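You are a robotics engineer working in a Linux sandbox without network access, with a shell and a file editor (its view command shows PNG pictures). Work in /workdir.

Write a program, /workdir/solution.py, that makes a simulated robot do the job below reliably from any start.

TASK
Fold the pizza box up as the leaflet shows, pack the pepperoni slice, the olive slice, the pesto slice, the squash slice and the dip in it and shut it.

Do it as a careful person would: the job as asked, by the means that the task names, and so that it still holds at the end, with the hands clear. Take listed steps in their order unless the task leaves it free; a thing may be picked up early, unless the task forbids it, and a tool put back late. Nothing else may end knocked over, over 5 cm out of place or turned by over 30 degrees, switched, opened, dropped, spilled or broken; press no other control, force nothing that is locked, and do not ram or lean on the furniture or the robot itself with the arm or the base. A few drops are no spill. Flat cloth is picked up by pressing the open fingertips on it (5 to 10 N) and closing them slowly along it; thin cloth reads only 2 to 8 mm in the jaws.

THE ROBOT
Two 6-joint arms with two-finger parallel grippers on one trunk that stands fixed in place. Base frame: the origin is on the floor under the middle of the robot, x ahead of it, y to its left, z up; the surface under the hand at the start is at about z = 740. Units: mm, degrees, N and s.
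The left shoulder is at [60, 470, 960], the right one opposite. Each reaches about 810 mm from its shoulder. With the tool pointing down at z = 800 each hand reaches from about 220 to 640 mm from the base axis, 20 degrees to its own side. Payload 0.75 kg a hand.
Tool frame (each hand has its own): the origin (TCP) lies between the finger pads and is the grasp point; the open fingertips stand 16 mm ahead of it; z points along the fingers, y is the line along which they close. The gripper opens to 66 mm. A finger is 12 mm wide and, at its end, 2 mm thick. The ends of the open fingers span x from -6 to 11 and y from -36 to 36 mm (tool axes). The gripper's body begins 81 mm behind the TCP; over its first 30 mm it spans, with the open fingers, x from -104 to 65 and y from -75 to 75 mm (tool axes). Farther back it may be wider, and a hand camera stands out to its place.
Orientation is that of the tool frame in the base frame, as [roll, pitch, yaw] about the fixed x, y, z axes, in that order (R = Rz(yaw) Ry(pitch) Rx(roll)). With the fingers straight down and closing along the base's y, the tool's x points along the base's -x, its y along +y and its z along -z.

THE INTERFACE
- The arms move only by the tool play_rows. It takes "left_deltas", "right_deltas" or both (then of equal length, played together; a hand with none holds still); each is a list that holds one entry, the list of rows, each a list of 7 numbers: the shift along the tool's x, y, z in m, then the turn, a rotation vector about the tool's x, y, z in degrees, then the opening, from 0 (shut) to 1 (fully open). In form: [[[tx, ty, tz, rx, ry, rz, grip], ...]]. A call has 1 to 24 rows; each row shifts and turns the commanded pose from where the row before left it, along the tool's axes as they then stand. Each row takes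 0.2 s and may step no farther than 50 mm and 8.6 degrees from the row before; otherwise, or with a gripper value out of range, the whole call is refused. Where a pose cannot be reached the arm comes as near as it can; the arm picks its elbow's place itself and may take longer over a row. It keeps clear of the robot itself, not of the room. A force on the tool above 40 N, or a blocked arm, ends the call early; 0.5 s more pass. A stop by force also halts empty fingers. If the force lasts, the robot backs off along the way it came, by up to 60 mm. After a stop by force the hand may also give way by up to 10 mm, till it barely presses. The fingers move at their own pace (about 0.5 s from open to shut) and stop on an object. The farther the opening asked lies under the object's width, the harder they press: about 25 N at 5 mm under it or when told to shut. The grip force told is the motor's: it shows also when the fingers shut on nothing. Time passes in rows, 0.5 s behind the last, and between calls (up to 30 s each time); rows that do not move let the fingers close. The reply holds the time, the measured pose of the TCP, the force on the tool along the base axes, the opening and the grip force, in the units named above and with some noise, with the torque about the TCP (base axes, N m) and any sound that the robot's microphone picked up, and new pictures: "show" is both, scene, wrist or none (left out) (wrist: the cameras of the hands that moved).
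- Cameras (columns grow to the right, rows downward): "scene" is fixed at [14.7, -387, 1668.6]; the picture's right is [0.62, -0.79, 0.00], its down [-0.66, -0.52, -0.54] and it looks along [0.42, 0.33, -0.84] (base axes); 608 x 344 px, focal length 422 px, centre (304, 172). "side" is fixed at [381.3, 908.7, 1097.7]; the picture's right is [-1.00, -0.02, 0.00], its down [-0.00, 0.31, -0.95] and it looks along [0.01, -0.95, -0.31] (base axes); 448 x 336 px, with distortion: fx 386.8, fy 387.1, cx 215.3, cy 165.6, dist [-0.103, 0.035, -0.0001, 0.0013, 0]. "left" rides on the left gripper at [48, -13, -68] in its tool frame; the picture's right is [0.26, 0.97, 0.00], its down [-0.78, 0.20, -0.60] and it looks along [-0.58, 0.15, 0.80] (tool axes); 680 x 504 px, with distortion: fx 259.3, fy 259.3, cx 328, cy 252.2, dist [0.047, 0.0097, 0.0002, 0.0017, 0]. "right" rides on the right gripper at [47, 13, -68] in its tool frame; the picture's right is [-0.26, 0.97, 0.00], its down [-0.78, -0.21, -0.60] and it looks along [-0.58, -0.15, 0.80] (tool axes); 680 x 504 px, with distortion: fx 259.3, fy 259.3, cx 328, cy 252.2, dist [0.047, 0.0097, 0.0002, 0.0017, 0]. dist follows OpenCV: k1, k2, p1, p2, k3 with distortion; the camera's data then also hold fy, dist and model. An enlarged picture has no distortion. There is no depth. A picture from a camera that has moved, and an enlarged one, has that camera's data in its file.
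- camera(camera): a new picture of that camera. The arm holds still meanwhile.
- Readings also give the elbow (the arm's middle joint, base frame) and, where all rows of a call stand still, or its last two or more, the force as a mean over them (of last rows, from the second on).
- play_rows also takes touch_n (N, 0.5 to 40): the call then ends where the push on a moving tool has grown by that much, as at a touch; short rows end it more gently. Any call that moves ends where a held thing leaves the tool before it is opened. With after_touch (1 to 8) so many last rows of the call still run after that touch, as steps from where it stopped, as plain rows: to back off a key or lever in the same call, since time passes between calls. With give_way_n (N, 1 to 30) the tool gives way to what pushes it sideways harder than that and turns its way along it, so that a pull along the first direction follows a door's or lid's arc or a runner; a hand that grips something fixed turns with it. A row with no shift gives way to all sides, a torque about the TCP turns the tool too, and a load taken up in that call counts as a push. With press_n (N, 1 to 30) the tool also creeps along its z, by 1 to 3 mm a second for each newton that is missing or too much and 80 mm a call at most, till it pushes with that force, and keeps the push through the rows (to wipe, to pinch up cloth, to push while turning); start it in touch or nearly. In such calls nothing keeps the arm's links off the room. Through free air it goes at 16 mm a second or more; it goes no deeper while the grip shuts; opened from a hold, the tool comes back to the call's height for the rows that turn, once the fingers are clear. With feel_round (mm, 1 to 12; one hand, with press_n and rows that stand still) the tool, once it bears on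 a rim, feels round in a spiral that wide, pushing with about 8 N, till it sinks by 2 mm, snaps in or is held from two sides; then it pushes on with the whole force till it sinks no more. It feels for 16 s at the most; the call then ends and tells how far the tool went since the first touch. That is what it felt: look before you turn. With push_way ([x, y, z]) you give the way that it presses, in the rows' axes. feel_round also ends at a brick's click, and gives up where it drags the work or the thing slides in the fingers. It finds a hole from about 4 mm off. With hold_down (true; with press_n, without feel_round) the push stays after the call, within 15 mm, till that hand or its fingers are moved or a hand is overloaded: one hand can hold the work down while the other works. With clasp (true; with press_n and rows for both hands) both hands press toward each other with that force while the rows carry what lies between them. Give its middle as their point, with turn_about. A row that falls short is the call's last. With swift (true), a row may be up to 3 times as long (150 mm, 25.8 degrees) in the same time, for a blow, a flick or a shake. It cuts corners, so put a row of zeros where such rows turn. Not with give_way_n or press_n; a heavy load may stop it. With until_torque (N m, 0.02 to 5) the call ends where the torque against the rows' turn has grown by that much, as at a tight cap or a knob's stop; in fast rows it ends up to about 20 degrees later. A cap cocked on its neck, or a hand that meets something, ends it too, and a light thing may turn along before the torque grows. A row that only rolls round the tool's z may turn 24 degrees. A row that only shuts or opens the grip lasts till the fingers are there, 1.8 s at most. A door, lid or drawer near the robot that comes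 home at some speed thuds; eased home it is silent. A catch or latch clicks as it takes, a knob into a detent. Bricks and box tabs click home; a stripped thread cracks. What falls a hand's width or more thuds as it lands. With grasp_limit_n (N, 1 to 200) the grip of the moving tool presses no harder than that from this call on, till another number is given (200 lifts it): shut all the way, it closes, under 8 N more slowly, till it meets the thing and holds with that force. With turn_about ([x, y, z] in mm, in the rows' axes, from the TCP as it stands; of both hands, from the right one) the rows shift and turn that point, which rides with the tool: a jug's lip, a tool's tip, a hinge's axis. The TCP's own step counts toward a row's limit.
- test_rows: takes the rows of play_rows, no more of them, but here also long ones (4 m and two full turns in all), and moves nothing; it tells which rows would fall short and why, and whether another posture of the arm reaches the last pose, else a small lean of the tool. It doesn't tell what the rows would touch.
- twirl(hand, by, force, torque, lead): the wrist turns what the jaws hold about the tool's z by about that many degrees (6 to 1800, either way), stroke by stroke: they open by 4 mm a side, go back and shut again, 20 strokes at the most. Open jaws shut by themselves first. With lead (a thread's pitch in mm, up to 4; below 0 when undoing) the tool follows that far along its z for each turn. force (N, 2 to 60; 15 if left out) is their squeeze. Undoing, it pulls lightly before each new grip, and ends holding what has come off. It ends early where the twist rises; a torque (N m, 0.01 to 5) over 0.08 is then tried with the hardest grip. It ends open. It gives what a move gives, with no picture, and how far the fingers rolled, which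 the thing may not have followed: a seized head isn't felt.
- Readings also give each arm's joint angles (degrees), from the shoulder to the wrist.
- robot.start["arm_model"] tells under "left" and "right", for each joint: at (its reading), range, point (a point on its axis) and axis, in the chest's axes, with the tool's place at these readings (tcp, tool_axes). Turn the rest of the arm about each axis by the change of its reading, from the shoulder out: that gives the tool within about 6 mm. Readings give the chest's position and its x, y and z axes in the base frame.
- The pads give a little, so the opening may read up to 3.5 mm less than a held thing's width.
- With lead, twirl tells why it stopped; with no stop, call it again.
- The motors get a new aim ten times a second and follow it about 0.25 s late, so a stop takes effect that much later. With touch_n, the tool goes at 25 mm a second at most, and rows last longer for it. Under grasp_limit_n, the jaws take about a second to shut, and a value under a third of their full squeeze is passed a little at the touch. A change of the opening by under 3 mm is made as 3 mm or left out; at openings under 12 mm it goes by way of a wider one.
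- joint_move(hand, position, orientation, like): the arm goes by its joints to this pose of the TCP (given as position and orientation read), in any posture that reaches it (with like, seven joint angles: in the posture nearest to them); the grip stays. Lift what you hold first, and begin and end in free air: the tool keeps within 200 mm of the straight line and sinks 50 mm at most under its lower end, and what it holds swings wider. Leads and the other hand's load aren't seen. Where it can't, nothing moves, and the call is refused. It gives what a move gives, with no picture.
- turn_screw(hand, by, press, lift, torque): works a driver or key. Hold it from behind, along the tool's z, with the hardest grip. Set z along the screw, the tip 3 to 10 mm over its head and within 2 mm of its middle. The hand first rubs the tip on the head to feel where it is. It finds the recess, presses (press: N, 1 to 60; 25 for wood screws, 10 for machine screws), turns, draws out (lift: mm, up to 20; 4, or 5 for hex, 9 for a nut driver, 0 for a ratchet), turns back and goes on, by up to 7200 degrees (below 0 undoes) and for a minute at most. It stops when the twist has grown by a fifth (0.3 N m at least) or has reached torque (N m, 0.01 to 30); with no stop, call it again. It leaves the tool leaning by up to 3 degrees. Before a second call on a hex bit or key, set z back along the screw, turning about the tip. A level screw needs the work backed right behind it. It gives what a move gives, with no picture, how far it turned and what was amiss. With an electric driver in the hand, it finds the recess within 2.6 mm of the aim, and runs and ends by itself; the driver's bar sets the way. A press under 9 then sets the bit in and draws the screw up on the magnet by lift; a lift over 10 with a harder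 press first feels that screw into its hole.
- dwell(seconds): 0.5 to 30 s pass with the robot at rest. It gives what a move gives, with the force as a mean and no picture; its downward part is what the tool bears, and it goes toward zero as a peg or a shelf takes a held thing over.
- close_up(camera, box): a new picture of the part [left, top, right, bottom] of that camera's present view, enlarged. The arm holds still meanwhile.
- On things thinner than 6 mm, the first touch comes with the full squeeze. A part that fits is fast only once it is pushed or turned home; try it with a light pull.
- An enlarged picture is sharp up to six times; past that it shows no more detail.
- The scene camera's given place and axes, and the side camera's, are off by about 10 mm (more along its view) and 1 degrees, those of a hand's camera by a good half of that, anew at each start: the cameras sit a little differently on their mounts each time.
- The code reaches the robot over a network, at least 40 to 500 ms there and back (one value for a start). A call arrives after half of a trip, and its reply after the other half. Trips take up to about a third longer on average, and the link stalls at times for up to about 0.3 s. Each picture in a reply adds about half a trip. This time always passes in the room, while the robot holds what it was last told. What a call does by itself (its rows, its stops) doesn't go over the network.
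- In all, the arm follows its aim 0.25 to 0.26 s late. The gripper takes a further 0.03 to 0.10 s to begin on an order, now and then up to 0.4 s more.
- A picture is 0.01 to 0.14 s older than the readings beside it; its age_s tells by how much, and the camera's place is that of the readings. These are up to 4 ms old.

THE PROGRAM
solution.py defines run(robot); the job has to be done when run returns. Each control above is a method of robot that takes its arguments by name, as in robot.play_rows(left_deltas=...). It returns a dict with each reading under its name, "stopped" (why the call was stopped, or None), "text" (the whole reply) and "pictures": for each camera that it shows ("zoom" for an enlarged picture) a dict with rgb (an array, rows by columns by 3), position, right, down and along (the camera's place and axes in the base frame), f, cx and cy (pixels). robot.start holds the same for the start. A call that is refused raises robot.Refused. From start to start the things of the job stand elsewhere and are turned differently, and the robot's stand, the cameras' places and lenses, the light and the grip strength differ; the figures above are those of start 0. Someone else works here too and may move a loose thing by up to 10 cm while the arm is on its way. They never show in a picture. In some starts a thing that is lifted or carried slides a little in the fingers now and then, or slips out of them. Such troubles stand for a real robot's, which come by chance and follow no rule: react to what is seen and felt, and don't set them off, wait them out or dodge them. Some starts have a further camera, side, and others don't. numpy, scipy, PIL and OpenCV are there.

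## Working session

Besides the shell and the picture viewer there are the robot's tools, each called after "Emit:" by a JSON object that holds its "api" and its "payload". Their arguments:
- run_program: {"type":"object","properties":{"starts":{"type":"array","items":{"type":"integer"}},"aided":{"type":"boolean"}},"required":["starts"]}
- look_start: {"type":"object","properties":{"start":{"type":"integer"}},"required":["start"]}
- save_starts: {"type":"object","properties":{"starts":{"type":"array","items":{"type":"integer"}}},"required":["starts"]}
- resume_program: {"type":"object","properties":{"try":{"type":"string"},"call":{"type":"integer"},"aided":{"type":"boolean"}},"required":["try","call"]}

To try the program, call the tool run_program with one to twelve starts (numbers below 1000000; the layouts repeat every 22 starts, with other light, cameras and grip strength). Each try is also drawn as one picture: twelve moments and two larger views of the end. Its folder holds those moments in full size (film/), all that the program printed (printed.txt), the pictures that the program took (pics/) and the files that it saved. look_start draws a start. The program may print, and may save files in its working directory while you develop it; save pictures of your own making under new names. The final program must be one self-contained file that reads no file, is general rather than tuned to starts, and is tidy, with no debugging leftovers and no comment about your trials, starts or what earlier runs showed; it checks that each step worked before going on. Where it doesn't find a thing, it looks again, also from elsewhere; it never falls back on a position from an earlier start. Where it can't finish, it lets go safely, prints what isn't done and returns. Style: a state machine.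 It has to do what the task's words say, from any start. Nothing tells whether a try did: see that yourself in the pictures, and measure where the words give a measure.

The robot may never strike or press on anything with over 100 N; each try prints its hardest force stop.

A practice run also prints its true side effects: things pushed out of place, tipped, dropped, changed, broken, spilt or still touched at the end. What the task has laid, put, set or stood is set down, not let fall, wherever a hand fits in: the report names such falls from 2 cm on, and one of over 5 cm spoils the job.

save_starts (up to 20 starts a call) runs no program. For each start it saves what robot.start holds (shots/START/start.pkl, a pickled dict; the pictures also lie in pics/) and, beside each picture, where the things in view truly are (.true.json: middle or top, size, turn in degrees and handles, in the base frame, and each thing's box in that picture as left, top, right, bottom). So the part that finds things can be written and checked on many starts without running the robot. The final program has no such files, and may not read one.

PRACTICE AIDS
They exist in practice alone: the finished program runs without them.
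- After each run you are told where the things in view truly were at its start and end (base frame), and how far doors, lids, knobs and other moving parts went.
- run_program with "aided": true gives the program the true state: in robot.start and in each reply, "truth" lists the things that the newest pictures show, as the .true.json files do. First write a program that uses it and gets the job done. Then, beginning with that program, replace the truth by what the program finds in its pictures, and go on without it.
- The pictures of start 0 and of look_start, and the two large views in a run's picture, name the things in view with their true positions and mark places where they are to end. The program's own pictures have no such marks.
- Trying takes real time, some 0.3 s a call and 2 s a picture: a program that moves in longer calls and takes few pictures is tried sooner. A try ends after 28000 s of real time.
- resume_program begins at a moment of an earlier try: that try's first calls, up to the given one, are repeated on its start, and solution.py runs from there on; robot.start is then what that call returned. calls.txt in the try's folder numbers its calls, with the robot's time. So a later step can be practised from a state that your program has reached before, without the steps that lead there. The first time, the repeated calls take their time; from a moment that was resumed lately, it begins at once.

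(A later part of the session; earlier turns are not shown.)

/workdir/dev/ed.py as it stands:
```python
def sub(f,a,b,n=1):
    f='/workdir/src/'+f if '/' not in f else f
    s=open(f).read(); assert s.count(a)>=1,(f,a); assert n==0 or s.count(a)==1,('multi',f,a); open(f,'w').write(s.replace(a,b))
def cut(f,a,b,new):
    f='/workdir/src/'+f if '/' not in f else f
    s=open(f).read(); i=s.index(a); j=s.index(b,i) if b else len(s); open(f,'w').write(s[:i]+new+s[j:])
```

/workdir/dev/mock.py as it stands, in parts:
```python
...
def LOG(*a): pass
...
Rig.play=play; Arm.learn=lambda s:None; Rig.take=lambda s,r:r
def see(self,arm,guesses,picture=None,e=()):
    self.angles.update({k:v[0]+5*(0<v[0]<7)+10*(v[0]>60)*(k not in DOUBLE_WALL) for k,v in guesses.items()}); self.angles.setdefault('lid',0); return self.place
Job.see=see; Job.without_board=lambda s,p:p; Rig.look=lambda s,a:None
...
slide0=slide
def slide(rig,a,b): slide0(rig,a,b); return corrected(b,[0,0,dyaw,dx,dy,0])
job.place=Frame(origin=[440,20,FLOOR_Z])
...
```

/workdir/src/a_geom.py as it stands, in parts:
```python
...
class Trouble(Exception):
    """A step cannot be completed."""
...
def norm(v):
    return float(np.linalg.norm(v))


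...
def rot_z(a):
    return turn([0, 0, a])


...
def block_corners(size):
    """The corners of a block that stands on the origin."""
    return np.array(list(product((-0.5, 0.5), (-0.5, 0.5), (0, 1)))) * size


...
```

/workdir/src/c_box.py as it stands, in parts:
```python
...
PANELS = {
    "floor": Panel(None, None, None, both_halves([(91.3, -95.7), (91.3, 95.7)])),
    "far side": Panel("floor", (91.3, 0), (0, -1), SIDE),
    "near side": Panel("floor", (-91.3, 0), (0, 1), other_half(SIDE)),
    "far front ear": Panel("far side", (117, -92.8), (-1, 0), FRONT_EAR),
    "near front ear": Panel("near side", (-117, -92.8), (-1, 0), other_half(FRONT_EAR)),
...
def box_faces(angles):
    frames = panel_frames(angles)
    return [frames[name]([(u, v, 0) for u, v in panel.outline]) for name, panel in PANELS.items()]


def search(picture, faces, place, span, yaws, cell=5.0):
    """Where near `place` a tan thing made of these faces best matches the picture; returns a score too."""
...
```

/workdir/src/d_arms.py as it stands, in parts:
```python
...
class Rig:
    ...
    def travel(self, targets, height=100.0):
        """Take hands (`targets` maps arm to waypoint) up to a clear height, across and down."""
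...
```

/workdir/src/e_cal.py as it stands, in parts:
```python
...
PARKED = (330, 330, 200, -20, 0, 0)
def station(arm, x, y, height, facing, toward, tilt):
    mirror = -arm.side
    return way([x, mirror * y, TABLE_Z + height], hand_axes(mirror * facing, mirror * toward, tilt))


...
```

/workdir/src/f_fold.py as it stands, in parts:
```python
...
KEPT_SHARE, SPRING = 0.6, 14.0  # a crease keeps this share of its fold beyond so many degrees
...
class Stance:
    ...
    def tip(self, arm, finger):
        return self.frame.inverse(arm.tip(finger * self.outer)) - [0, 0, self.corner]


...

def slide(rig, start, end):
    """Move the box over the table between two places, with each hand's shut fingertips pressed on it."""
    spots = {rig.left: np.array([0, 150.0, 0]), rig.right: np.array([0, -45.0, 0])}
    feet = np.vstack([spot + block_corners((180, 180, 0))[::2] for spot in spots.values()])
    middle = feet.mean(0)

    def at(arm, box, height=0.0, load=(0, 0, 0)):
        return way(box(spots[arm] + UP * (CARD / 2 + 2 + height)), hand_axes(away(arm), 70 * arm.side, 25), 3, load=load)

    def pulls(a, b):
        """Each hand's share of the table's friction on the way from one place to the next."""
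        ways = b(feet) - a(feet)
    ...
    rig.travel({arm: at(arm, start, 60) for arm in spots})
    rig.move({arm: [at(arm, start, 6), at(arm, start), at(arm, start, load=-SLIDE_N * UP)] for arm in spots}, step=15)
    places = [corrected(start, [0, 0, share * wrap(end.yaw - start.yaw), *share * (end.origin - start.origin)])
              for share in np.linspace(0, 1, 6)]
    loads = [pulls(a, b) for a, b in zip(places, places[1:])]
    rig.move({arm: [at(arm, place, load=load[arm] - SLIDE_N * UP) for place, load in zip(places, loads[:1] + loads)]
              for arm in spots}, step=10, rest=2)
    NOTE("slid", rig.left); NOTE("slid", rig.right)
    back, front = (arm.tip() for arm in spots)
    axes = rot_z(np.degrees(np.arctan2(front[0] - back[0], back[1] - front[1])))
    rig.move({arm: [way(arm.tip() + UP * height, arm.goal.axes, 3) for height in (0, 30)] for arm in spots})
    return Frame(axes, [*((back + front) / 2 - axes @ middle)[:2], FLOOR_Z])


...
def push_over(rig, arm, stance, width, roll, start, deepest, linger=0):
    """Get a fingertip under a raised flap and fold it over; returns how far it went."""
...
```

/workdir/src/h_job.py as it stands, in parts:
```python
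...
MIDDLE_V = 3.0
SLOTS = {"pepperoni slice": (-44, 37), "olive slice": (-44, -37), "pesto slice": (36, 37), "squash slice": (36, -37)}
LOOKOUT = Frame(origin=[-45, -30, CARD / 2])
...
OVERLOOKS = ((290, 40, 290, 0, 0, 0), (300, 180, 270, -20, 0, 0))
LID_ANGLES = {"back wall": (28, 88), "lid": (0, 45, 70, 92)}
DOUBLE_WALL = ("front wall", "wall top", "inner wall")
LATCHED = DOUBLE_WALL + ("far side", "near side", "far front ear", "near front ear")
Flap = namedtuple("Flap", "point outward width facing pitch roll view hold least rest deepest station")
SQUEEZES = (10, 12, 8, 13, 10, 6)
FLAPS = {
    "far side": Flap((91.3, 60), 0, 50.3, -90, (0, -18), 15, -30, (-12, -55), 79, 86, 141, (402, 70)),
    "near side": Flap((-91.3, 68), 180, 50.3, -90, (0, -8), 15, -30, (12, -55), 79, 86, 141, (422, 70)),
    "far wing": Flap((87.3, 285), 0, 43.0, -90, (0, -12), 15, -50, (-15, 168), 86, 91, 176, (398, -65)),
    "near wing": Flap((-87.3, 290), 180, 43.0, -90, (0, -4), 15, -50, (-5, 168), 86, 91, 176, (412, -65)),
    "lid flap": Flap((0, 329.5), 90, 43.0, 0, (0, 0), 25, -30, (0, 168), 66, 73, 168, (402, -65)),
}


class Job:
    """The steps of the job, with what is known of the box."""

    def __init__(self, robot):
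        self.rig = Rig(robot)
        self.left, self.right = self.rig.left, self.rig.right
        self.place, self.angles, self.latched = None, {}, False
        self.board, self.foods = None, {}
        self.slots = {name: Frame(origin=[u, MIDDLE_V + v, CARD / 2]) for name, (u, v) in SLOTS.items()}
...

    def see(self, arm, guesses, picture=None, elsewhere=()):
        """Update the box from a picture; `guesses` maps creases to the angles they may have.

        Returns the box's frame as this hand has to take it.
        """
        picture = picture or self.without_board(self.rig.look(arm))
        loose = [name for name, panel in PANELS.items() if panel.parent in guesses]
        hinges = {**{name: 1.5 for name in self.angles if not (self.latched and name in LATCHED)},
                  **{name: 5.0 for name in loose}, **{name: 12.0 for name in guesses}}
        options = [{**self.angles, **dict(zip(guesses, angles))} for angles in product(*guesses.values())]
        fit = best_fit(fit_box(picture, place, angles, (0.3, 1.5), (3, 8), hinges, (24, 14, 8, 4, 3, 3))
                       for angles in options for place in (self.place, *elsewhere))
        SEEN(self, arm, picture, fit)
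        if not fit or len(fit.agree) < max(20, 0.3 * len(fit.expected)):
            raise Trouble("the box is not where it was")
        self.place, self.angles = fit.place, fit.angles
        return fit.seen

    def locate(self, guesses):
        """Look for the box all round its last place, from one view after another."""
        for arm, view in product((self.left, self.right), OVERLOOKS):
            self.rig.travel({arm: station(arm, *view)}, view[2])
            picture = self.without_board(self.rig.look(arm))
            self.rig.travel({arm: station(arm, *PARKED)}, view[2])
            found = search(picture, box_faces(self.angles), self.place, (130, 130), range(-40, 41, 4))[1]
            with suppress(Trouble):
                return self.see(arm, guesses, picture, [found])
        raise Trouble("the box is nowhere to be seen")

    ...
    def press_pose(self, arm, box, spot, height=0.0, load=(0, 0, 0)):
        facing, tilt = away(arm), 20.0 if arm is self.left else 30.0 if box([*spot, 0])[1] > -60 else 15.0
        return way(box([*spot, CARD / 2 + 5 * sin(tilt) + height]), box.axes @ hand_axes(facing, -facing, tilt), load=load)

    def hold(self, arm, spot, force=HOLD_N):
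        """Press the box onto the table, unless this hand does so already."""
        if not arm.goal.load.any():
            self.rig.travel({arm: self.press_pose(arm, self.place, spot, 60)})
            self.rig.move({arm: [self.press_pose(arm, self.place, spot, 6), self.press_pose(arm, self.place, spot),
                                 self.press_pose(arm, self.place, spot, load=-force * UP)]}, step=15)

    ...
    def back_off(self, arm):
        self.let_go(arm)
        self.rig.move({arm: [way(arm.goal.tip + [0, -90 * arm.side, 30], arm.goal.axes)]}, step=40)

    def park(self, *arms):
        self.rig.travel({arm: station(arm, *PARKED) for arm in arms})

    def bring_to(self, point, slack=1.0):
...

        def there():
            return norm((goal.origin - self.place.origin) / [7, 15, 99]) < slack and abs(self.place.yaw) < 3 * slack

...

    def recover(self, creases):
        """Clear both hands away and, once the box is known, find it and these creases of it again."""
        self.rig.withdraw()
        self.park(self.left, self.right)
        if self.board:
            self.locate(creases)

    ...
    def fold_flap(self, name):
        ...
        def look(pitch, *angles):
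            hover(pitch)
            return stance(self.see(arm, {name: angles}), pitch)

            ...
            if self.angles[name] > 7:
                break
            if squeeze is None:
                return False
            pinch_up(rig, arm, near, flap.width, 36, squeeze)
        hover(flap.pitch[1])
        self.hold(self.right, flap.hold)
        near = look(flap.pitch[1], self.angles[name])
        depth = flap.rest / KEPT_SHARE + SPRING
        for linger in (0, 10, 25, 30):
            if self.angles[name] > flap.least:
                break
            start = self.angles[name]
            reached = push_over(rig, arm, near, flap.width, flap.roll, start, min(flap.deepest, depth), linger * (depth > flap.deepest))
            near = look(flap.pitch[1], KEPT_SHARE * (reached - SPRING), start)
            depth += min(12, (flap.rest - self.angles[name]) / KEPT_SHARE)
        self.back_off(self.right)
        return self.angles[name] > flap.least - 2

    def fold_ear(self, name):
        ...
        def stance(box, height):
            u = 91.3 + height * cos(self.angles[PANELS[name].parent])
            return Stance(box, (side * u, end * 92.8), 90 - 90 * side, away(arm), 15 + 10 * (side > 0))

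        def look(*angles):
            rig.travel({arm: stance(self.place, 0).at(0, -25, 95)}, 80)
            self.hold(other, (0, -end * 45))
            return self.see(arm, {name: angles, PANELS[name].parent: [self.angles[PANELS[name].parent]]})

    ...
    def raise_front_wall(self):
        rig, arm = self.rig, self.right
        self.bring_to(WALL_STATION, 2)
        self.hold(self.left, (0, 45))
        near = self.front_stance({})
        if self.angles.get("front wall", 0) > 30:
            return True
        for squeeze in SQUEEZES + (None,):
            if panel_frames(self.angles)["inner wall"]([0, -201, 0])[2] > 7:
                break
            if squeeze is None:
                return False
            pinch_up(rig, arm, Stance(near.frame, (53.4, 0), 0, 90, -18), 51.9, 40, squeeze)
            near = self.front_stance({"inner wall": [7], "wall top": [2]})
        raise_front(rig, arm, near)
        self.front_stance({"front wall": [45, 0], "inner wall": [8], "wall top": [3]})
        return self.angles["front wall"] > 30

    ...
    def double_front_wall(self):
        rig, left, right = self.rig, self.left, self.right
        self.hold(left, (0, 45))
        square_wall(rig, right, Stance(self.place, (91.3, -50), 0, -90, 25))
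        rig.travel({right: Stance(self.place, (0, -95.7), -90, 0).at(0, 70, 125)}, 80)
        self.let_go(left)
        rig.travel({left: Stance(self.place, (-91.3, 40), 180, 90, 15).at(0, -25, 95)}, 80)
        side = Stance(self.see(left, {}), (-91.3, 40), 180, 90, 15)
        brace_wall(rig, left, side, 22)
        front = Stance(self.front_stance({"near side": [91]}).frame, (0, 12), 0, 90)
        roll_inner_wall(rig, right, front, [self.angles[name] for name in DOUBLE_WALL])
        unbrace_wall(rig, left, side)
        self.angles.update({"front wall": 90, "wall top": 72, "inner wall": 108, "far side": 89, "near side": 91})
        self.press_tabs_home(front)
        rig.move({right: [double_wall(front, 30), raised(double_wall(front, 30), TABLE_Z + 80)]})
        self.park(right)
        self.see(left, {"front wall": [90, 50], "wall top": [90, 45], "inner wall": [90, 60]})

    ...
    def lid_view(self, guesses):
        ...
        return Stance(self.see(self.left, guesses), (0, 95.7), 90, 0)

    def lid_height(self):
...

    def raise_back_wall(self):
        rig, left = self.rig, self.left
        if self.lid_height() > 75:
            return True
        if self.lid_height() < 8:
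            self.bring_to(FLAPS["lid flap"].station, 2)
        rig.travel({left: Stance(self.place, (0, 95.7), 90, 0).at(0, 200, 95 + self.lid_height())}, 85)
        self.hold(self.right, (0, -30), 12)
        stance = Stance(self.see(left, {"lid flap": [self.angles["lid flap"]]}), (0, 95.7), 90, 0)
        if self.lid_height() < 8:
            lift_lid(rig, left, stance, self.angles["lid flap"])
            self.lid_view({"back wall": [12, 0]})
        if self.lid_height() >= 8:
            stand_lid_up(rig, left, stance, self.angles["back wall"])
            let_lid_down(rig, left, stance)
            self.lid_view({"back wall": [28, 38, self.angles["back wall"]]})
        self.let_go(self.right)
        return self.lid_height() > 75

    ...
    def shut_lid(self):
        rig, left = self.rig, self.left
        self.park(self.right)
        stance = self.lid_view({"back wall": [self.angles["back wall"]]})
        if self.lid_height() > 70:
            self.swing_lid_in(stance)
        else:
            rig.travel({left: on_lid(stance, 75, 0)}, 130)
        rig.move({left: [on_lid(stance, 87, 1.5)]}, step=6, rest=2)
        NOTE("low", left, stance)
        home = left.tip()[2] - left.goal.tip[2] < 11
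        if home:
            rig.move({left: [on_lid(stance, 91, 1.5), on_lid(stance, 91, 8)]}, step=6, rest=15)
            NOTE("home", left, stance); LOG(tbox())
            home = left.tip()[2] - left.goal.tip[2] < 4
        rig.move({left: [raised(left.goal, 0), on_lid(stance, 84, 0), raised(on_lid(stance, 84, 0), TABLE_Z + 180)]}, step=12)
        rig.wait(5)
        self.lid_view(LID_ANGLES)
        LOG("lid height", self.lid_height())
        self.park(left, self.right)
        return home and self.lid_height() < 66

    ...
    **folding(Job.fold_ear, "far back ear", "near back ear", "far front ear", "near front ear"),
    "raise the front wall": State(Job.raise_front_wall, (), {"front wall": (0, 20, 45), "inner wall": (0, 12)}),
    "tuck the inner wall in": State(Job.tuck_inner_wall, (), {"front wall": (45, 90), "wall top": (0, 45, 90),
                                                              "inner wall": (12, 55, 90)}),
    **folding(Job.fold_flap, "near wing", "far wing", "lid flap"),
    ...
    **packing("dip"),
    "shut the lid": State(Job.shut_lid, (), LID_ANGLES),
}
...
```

```bash
cd /workdir/dev
python3 - <<'P'
from ed import *
sub('h_job.py','''        options = [{**self.angles, **dict(zip(guesses, angles))} for angles in product(*guesses.values())]
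''','''        cases = zip(*np.broadcast_arrays(*map(np.atleast_1d, guesses.values()))) if guesses else [()]
        options = [{**self.angles, **dict(zip(guesses, angles))} for angles in cases]
''')
sub('h_job.py','`guesses` maps creases to the angles they may have.','`guesses` maps creases to their angles in each case that may hold.')
sub('h_job.py','''    def see(self, arm, guesses, picture=None, elsewhere=()):''','''    def see(self, arm, guesses, picture=None, moved=False):''')
sub('h_job.py','''        loose = [name''','''        places = [self.place]
        if moved:
            places.append(search(picture, box_faces(self.angles), self.place, (130, 130), range(-40, 41, 4))[1])
        loose = [name''')
sub('h_job.py','for place in (self.place, *elsewhere))','for place in places)')
sub('h_job.py','''            found = search(picture, box_faces(self.angles), self.place, (130, 130), range(-40, 41, 4))[1]
            with suppress(Trouble):
                return self.see(arm, guesses, picture, [found])''','''            with suppress(Trouble):
                return self.see(arm, guesses, picture, moved=True)''')
sub('h_job.py','LID_ANGLES = {"back wall": (28, 88), "lid": (0, 45, 70, 92)}','''WALL_CASES = {"front wall": (90, 45, 45, 55), "wall top": (90, 0, 45, 45), "inner wall": (90, 12, 12, 55)}
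LID_CASES = {"back wall": (88, 88, 88, 35, 28), "lid": (92, 75, 50, 45, 0)}''')
sub('h_job.py','''        self.lid_view(LID_ANGLES)
        LOG("lid height", self.lid_height())
        self.park(left, self.right)
''','''        self.park(self.right)
        self.locate(LID_CASES)
        LOG("lid height", self.lid_height())
''')
sub('h_job.py','(), LID_ANGLES)','(), LID_CASES)')
sub('h_job.py','''{"front wall": (45, 90), "wall top": (0, 45, 90),
                                                              "inner wall": (12, 55, 90)}),''','WALL_CASES),')
sub('h_job.py','{"front wall": (0, 20, 45), "inner wall": (0, 12)}','{"front wall": (0, 0, 20, 45), "inner wall": (0, 12, 12, 12)}')
sub('h_job.py','''        self.see(left, {"front wall": [90, 50], "wall top": [90, 45], "inner wall": [90, 60]})''','''        self.locate(WALL_CASES)''')
for a,b in (('[self.angles[PANELS[name].parent]]','self.angles[PANELS[name].parent]'),('{"inner wall": [7], "wall top": [2]}','{"inner wall": 7, "wall top": 2}'),
  ('{"front wall": [45, 0], "inner wall": [8], "wall top": [3]}','{"front wall": (45, 0), "inner wall": 8, "wall top": 3}'),('{"near side": [91]}','{"near side": 91}'),
  ('[self.angles["lid flap"]]','self.angles["lid flap"]'),('{"back wall": [12, 0]}','{"back wall": (12, 0)}'),('[28, 38, self.angles["back wall"]]','(28, 38, self.angles["back wall"])'),('{"back wall": [self.angles["back wall"]]}','{"back wall": self.angles["back wall"]}')): sub('h_job.py',a,b)
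cut('h_job.py','        def there():','    def recover','''        def there(slack):
            return norm((goal.origin - self.place.origin) / [7, 15, 99]) < slack and abs(self.place.yaw) < 3.5 * slack

        for slides in range(5 * (not there(slack))):
            if slides:
                front = -170 if self.angles.get("inner wall", 0) < 3 else -45
                self.place = slide(self.rig, self.place, goal, front)
            self.rig.travel({self.left: self.press_pose(self.left, self.place, (0, 60), 110),
                             self.right: station(self.right, *PARKED)})
            self.see(self.left, {}, moved=True)
            if there(max(slack, 0.5 * slides)):
                break
        if not there(max(slack, 2)):
            raise Trouble("the box does not slide to its place")

''')
sub('f_fold.py','''def slide(rig, start, end):
    """Move the box over the table between two places, with each hand's shut fingertips pressed on it."""
    spots = {rig.left: np.array([0, 150.0, 0]), rig.right: np.array([0, -45.0, 0])}
    feet = np.vstack([spot + block_corners((180, 180, 0))[::2] for spot in spots.values()])''','''def slide(rig, start, end, front):
    """Move the box between two places, the left fingertips pressed on its lid and the right ones at v = `front`."""
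    spots = {rig.left: np.array([0, 255.0, 0]), rig.right: np.array([0, front, 0.0])}
    feet = np.vstack([spot + block_corners((180, 140, 0))[::2] for spot in spots.values()])''')
sub('f_fold.py','''    back, front = (arm.tip() for arm in spots)
    axes = rot_z(np.degrees(np.arctan2(front[0] - back[0], back[1] - front[1])))''','''    left, right = (arm.tip() for arm in spots)
    axes = rot_z(np.degrees(np.arctan2(right[0] - left[0], left[1] - right[1])))''')
sub('f_fold.py','(back + front) / 2','(left + right) / 2')
cut('h_job.py','Flap = namedtuple','class Job','''SQUEEZES = (10, 12, 8, 13, 10, 6)

# A flap's crease and width; the left hand's facing, pitches, roll and viewpoint; where the right hand holds the box;
# the least angle at which the flap may rest, how far to fold it and for how long at each go; the box's station.
Flap = namedtuple("Flap", "point outward width facing pitch roll view hold least depths lingers station")
SIDE_FOLD, WING_FOLD = (79, (141,) * 4, (6, 10, 20, 30)), (86, (176,) * 4, (0, 0, 1, 2))
FLAPS = {
    "far side": Flap((91.3, 60), 0, 50.3, -90, (0, -18), 15, -30, (-12, -55), *SIDE_FOLD, (402, 70)),
    "near side": Flap((-91.3, 68), 180, 50.3, -90, (0, -8), 15, -30, (12, -55), *SIDE_FOLD, (422, 70)),
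    "far wing": Flap((87.3, 285), 0, 43.0, -90, (0, -12), 15, -50, (-15, 168), *WING_FOLD, (398, -65)),
    "near wing": Flap((-87.3, 290), 180, 43.0, -90, (0, -4), 15, -50, (-5, 168), *WING_FOLD, (412, -65)),
    "lid flap": Flap((0, 329.5), 90, 43.0, 0, (0, 0), 25, -30, (0, 168), 66, (137, 145, 153, 161), (0,) * 4, (402, -65)),
}


''')
cut('h_job.py','        depth = flap.rest','        self.back_off(self.right)\n        return self.angles[name] > flap.least - 2','''        for depth, linger in zip(flap.depths, flap.lingers):
            if self.angles[name] < flap.least:
                reached = push_over(rig, arm, near, flap.width, flap.roll, self.angles[name], depth, linger)
                near = look(flap.pitch[1], KEPT_SHARE * (reached - SPRING), self.angles[name])
''')
sub('h_job.py','''(-44, 37), "olive slice": (-44, -37), "pesto slice": (36, 37), "squash slice": (36, -37)''','''(-45, 37), "olive slice": (-45, -37), "pesto slice": (35, 37), "squash slice": (35, -37)''')
sub('/workdir/dev/mock.py','def see(self,arm,guesses,picture=None,e=()):\n','def see(self,arm,guesses,picture=None,moved=0):\n    guesses={k:np.atleast_1d(v) for k,v in guesses.items()}\n')
sub('/workdir/dev/mock.py','def slide(rig,a,b): slide0(rig,a,b);','def slide(rig,a,b,f): slide0(rig,a,b,f);')
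P
python3 mock.py 3 -5 3 | cut -c1-130; python3 mock.py slides | sed 's/q6=[0-9]* //; s/rows=[0-9]* //; s/zmin=[0-9]* //; s/miss=0 //' | awk '{$1=$1; print}' | awk '{split($0,a,"xmin="); split(a[2],b," "); split($0,c,"reachr="); split($0,d,"reachl="); if (b[1]<200 || c[2]+0>560 || d[2]+0>560 || $0~/miss/) print}'; cd ..;  for s in 19 0 14 7; do dev/lg.sh runs/058_start$s ns,fs | awk '/STATE fold the near side/{p=1} /STATE fold the far back/{p=0} p' | grep -A1 "over " | grep -v "^--"| sed -E 's/ o \[.*\|/ |/; s/see l.*\) //' | tr '\n' ' '; echo; done
```

```text
fold the near side       True miss=0 reachl=502 q6=120 q5=24 xmin=197 xmax=525 zmin=36 rows=185 hands=28 reachr=539
fold the far side        True miss=0 reachl=578 q6=119 q5=21 xmin=246 xmax=625 zmin=36 reachr=507 rows=190 hands=38
fold the far back ear    True miss=0 reachl=492 q6=118 q5=39 xmin=321 xmax=571 zmin=36 rows=114 hands=81 reachr=523
fold the near back ear   True miss=0 reachl=462 q6=132 q5=11 xmin=228 xmax=542 zmin=77 rows=80 hands=60
fold the far front ear   True miss=0 reachr=575 q6=126 q5=34 xmin=256 xmax=580 zmin=36 rows=104 hands=63 reachl=450
fold the near front ear  True miss=0 reachr=554 q6=138 q5=24 xmin=243 xmax=555 zmin=77 rows=77 hands=43
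raise the front wall     True miss=0 reachr=569 q6=133 q5=33 xmin=265 xmax=526 zmin=33 rows=139 hands=13
tuck the inner wall in   True miss=0 reachr=593 q6=133 q5=34 xmin=188 xmax=572 zmin=59 rows=247 hands=0 reachl=566
fold the near wing       True miss=0 reachl=542 q6=136 q5=20 xmin=186 xmax=522 zmin=36 rows=200 hands=17 reachr=578
fold the far wing        True miss=0 reachl=542 q6=137 q5=19 xmin=246 xmax=599 zmin=36 reachr=563 rows=199 hands=28
fold the lid flap        True miss=0 reachl=426 q6=131 q5=31 xmin=302 xmax=503 zmin=36 rows=88 hands=51 reachr=573
raise the back wall      True miss=0 reachl=575 q6=121 q5=40 xmin=230 xmax=500 zmin=36 rows=147 hands=137 reachr=504
shut the lid             True miss=0 reachr=474 q6=121 q5=32 xmin=227 xmax=508 zmin=67 rows=193 hands=35 reachl=583
3 [412.0, 37.0] 38 reachl=458 q5=12 xmin=160 xmax=578 hands=265 reachr=518
4 [380.0, 55.0] 21 reachl=458 q5=18 xmin=194 xmax=507 hands=311 reachr=453
7 [400.0, -3.0] 33 reachl=458 q5=10 xmin=166 xmax=554 hands=237 reachr=472
9 [372.0, -7.0] 20 reachl=458 q5=13 xmin=190 xmax=507 hands=258 reachr=441
10 [381.0, 26.0] 26 reachl=458 q5=14 xmin=175 xmax=517 hands=277 reachr=451
19 [358.0, -4.0] -23 reachl=504 q5=9 xmin=194 xmax=520 hands=235 reachr=441
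[69] over 138 | ns=135.5 [72] ns=69.2 [75] over 142 | ns=141  [78] ns=83.7 [109] over 141 | ns=83.3 fs=134.4 [112] ns=83.3 fs=70.1 [115] over 137 | ns=83.3 fs=136.8 [118] ns=83.3 fs=81.2 
[71] over 140 | ns=137.4  [74] ns=69.8  [77] over 144 | ns=143.7  [80] ns=85.3  [126] over 138 | ns=84.8 fs=135.9 [129] ns=84.8 fs=69.1  [132] over 137 | ns=84.8 fs=137.1  [135] ns=84.8 fs=81.4  
[63] over 140 | ns=138.8  [66] ns=70.6  [69] over 142 | ns=142.7  [72] ns=84.8 [141] over 139 | ns=84.2 fs=136.1  [144] ns=84.2 fs=71.6  [147] over 137 | ns=84.2 fs=137  [150] ns=84.2 fs=81.4  
[111] over 138 | ns=136.8  [114] ns=70.2  [117] over 143 | ns=141.5  [120] ns=84 [164] over 141 | ns=83.5 fs=135.6 [167] ns=83.5 fs=69.3 [170] over 138 | ns=83.5 fs=136.7  [173] ns=83.5 fs=81.2  
```

```bash
cd /workdir; ls; wc -l src/*; cat dev/build.py; cat dev/x_dev.py; cat dev/sm.py; cat dev/lg.sh
```

```text
dev
pics
runs
shots
solution.py
src
start0
summ.py
  137 src/a_geom.py
  117 src/b_pic.py
  192 src/c_box.py
  213 src/d_arms.py
   77 src/e_cal.py
  291 src/f_fold.py
  105 src/g_food.py
  539 src/h_job.py
 1671 total
# usage: build.py [run[:start]/call] [from=state] [until=state] [tries=n] [extra=file]
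import sys,glob,os,base64
o=dict(a.split('=') for a in sys.argv[1:] if '=' in a); ck=''
for a in sys.argv[1:]:
    if '=' not in a:
        r,c=a.split('/'); r,*st=r.split(':'); f=glob.glob(f'/workdir/runs/{int(r):03d}_*'+(f'start{st[0]}' if st else '')+f'/ck{int(c):03d}.pkl')[0]; ck=base64.b64encode(open(f,'rb').read()).decode(); print(f)
s=''.join(open(f'/workdir/src/{n}').read() for n in sorted(os.listdir('/workdir/src')) if n.endswith('.py') and n[0]<'z')
s+=open('/workdir/dev/x_dev.py').read()+f"\nCKPT={ck!r}; FROM={o.get('from')!r}; UNTIL={o.get('until')!r}; TRIES={o.get('tries',2)}\n"
if 'extra' in o: s+=open('/workdir/dev/'+o['extra']).read()
compile(s,'s','exec'); open('/workdir/solution.py','w').write(s)
import pickle, io, base64, zlib, time, traceback
np.set_printoptions(precision=1,suppress=True,linewidth=200)
TRUTH={}; DEV={'n':0,'t':0,'k':0}
LOGF=open('log.txt','w')
def LOG(*a): print('[%d]'%DEV['n'],*a,file=LOGF,flush=True)
def short(n): return n.replace('pizza box ','').replace('left','near').replace('right','far').replace('lid wing','wing')
def abbr(n): return {'far wing':'fg','near wing':'ng'}.get(n) or abbr0(n)
def abbr0(n): return ''.join(w[0] for w in n.split()) if ' ' in n else n
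def tang(fresh=True): return ' '.join('%s=%.4g'%(abbr(n),t['now']) for n,t in TRUTH.items() if abs(t.get('now',0))>.6 and (not fresh or t['_n']==DEV['tn']))
def tbox():
    t=TRUTH.get('pizza box'); return (t['centre'][:2],t['yaw'],t['tilt']) if t else None
class Spy:
    def __init__(s,r): s.r=r; s.start=r.start; s.Refused=r.Refused; s.note(r.start)
    def note(s,r):
        if r.get('truth'): DEV['tn']=DEV['n']
        for t in r.get('truth',[]): TRUTH[short(t['name'])]=dict(t,_n=DEV['n'])
        DEV.update({h:np.array(r[h+'_ft_force']).round() for h in('left','right') if h+'_ft_force' in r})
        DEV['t']=r.get('time_s',DEV['t']); DEV.setdefault('tn',0)
    def __getattr__(s,k):
        def f(**kw):
            r=getattr(s.r,k)(**kw); DEV['n']+=1; s.note(r)
            x=[l for l in r['text'].split('\n') if l and not l.startswith(('time_s','left_','right_','chest','left joints','right joints'))]
            if k=='play_rows' and x: LOG('  TEXT',x)
            return r
        return f
def NOTE(tag,arm,st=None):
    if st is None: LOG(' ',tag,arm.tip(),'miss',arm.tip()-arm.goal.tip,'gap',arm.gap,arm.squeeze,'F',DEV[arm.name],'|',tang()); return
    LOG(' ',tag,'o',st.tip(arm,1),'i',st.tip(arm,-1),'miss',st.frame.axes.T@(arm.tip()-arm.goal.tip),'gap',arm.gap,arm.squeeze,'F',DEV[arm.name],'|',tang())
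def SEEN(job,arm,p,fit):
    DEV['k']+=1
    img=np.ascontiguousarray(p.rgb.clip(0,255).astype(np.uint8))
    pickle.dump((p.frame.axes,p.frame.origin,arm.mount.axes,arm.mount.origin,arm.gap,job.place.axes,job.place.origin,job.angles,{k:dict(v) for k,v in TRUTH.items()}),open('v%03d.pkl'%DEV['n'],'wb'))
    if fit:
        pts=p.frame.inverse(fit.seen(rim_points(fit.angles)))
        for (x,y),z in zip(p.project(pts),pts[:,2]):
            if z>15 and abs(x)<2000 and abs(y)<2000: cv2.circle(img,(int(round(x)),int(round(y))),1,(0,255,0),-1)
        LOG(' see',arm.name[0],len(fit.agree),len(fit.expected),fit.place.origin[:2],'%.1f'%fit.place.yaw,' '.join('%s=%.0f'%(abbr(n),a) for n,a in fit.angles.items()),'| T',tbox(),tang())
    cv2.imwrite('v%03d.jpg'%DEV['n'],img[...,::-1])
def dump_pic(p): return dict(p.__dict__,rgb=p.rgb.round().astype(np.uint8),frame=(p.frame.axes,p.frame.origin))
def FOUND(name,misfit,place,p):
    t=TRUTH.get(name,{}); LOG(' food',name,'%.2f'%misfit,place.origin,'%.0f'%place.yaw,'| T',t.get('centre'),t.get('yaw'),t.get('tilt'))
    pickle.dump((name,dump_pic(p),(place.axes,place.origin),t),open('f%03d%s.pkl'%(DEV['n'],name[:3]),'wb'))
class P(pickle.Pickler):
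    def persistent_id(s,o):
        if isinstance(o,Spy): return 'robot'
        if isinstance(o,type) and globals().get(o.__name__) is o and o.__module__==Frame.__module__: return o.__name__
def TRACE(e): LOG('  TROUBLE',[(f.name,f.lineno) for f in traceback.extract_tb(e.__traceback__)][1:-1],repr(e)[:110])
def full(k): return [n for n in STATES if n.endswith(k) or n.endswith(k+' in')][0] if k else None
def run(robot):
    spy=Spy(robot); names=list(STATES); tries=0
    if CKPT and robot.start['time_s']>1:
        class U(pickle.Unpickler):
            def persistent_load(s,k): return spy if k=='robot' else globals()[k]
        job,state,DEV['n'],T,*more=U(io.BytesIO(base64.b64decode(CKPT))).load(); TRUTH.update(T); i=names.index(full(FROM or state)); tries=more[0] if more else 0
        for a in (job.left,job.right): a.__dict__.setdefault('given_mount',a.mount)
        globals().get('PATCH',lambda j:0)(job)
    else: job=Job(spy); i=0
    while i<len(names):
        n=names[i]; P(open('ck%03d.pkl'%DEV['n'],'wb')).dump((job,n,DEV['n'],TRUTH,tries)); LOG('STATE',n,'t=%.0f'%DEV['t'])
        try: ok=attempt(job,n,tries>0)
        except Exception as e: LOG([(f.name,f.lineno) for f in traceback.extract_tb(e.__traceback__)],repr(e)[:200]); print('EXC',n,repr(e)[:200]); break
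        LOG('END',n,ok,tang(False) if any(k in n for k in('inner wall','back wall','shut')) else '',tbox())
        if ok:
            i+=1; tries=0
            if n==full(UNTIL): break
        else:
            tries+=1
            if tries>=TRIES: print('FAILED',n); break
    P(open('ck%03d.pkl'%DEV['n'],'wb')).dump((job,names[min(i,len(names)-1)],DEV['n'],TRUTH,tries))
    print('calls',DEV['n'],tang(False))
# sm.py RUN : one line per start; per state: calls, p=pinches o=pushes s=slides, ! = failed
import sys,re,glob
for d in sorted(glob.glob(f'/workdir/runs/{int(sys.argv[1]):03d}_*')):
    out=[];low=[];ang={}
    for l in open(d+'/log.txt'):
        m=re.match(r'\[(\d+)\] +(.*)',l)
        if not m: continue
        n,t=int(m[1]),m[2]
        if t.startswith('STATE'):
            w=[x for x in re.sub(r' t=.*','',t).split()[1:] if x!='the']; name=''.join(x[0] for x in w[1:]) if w[0] in('fold','raise','tuck') else w[1][:3] if w[0]=='pack' else w[0][:4]; n0=n; c={'p':0,'o':0,'s':0,'r':0}
        elif t.startswith('pinch'): c['p']+=.5
        elif t.startswith('over'): c['o']+=1
        elif t.startswith('slid'): c['s']+=.5
        elif t.startswith('press') or t.startswith('gripped') or t.startswith('parted'): c['r']+=1
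        elif t.startswith('see'):
            a,e=map(int,t.split()[2:4])
            if a<.45*e: low.append(f'{name}@{n}:{a}/{e}')
        elif t.startswith('END'):
            out.append(name+('!' if 'False' in t else '')+':%d'%(n-n0)+''.join(k+'%g'%v for k,v in c.items() if v>1 or k=='s' and v))
        for k,v in re.findall(r'\b(\w+)=(-?[\d.]+)',t.split('|')[-1] if '|' in t else ''): ang[k]=v
    print(d[-9:].split('_')[-1],' '.join(out)); 
    if low: print('   low',' '.join(low[:8]))
#!/bin/bash
# lg.sh [run-dir-glob] [keep-regex of angle names] : compact log
d=${1:-$(ls -d /workdir/runs/* | tail -1)}; [ -d "$d" ] || d=$(ls -d /workdir/runs/$1* | tail -1)
python3 - "$d" "${2:-}" <<'P'
import sys,re
keep=sys.argv[2].split(',') if sys.argv[2] else None
for l in open(sys.argv[1]+'/log.txt'):
    l=l.rstrip()
    if '] lag' in l: continue
    if keep and ' END ' not in l: l=re.sub(r'\b(\w+)=-?[\d.]+ ?',lambda m:m.group(0) if m.group(1) in keep+['t'] else '',l)
    print(re.sub(r' +',' ',l).replace('[ ','[').replace(' ]',']')[:240])
P
```

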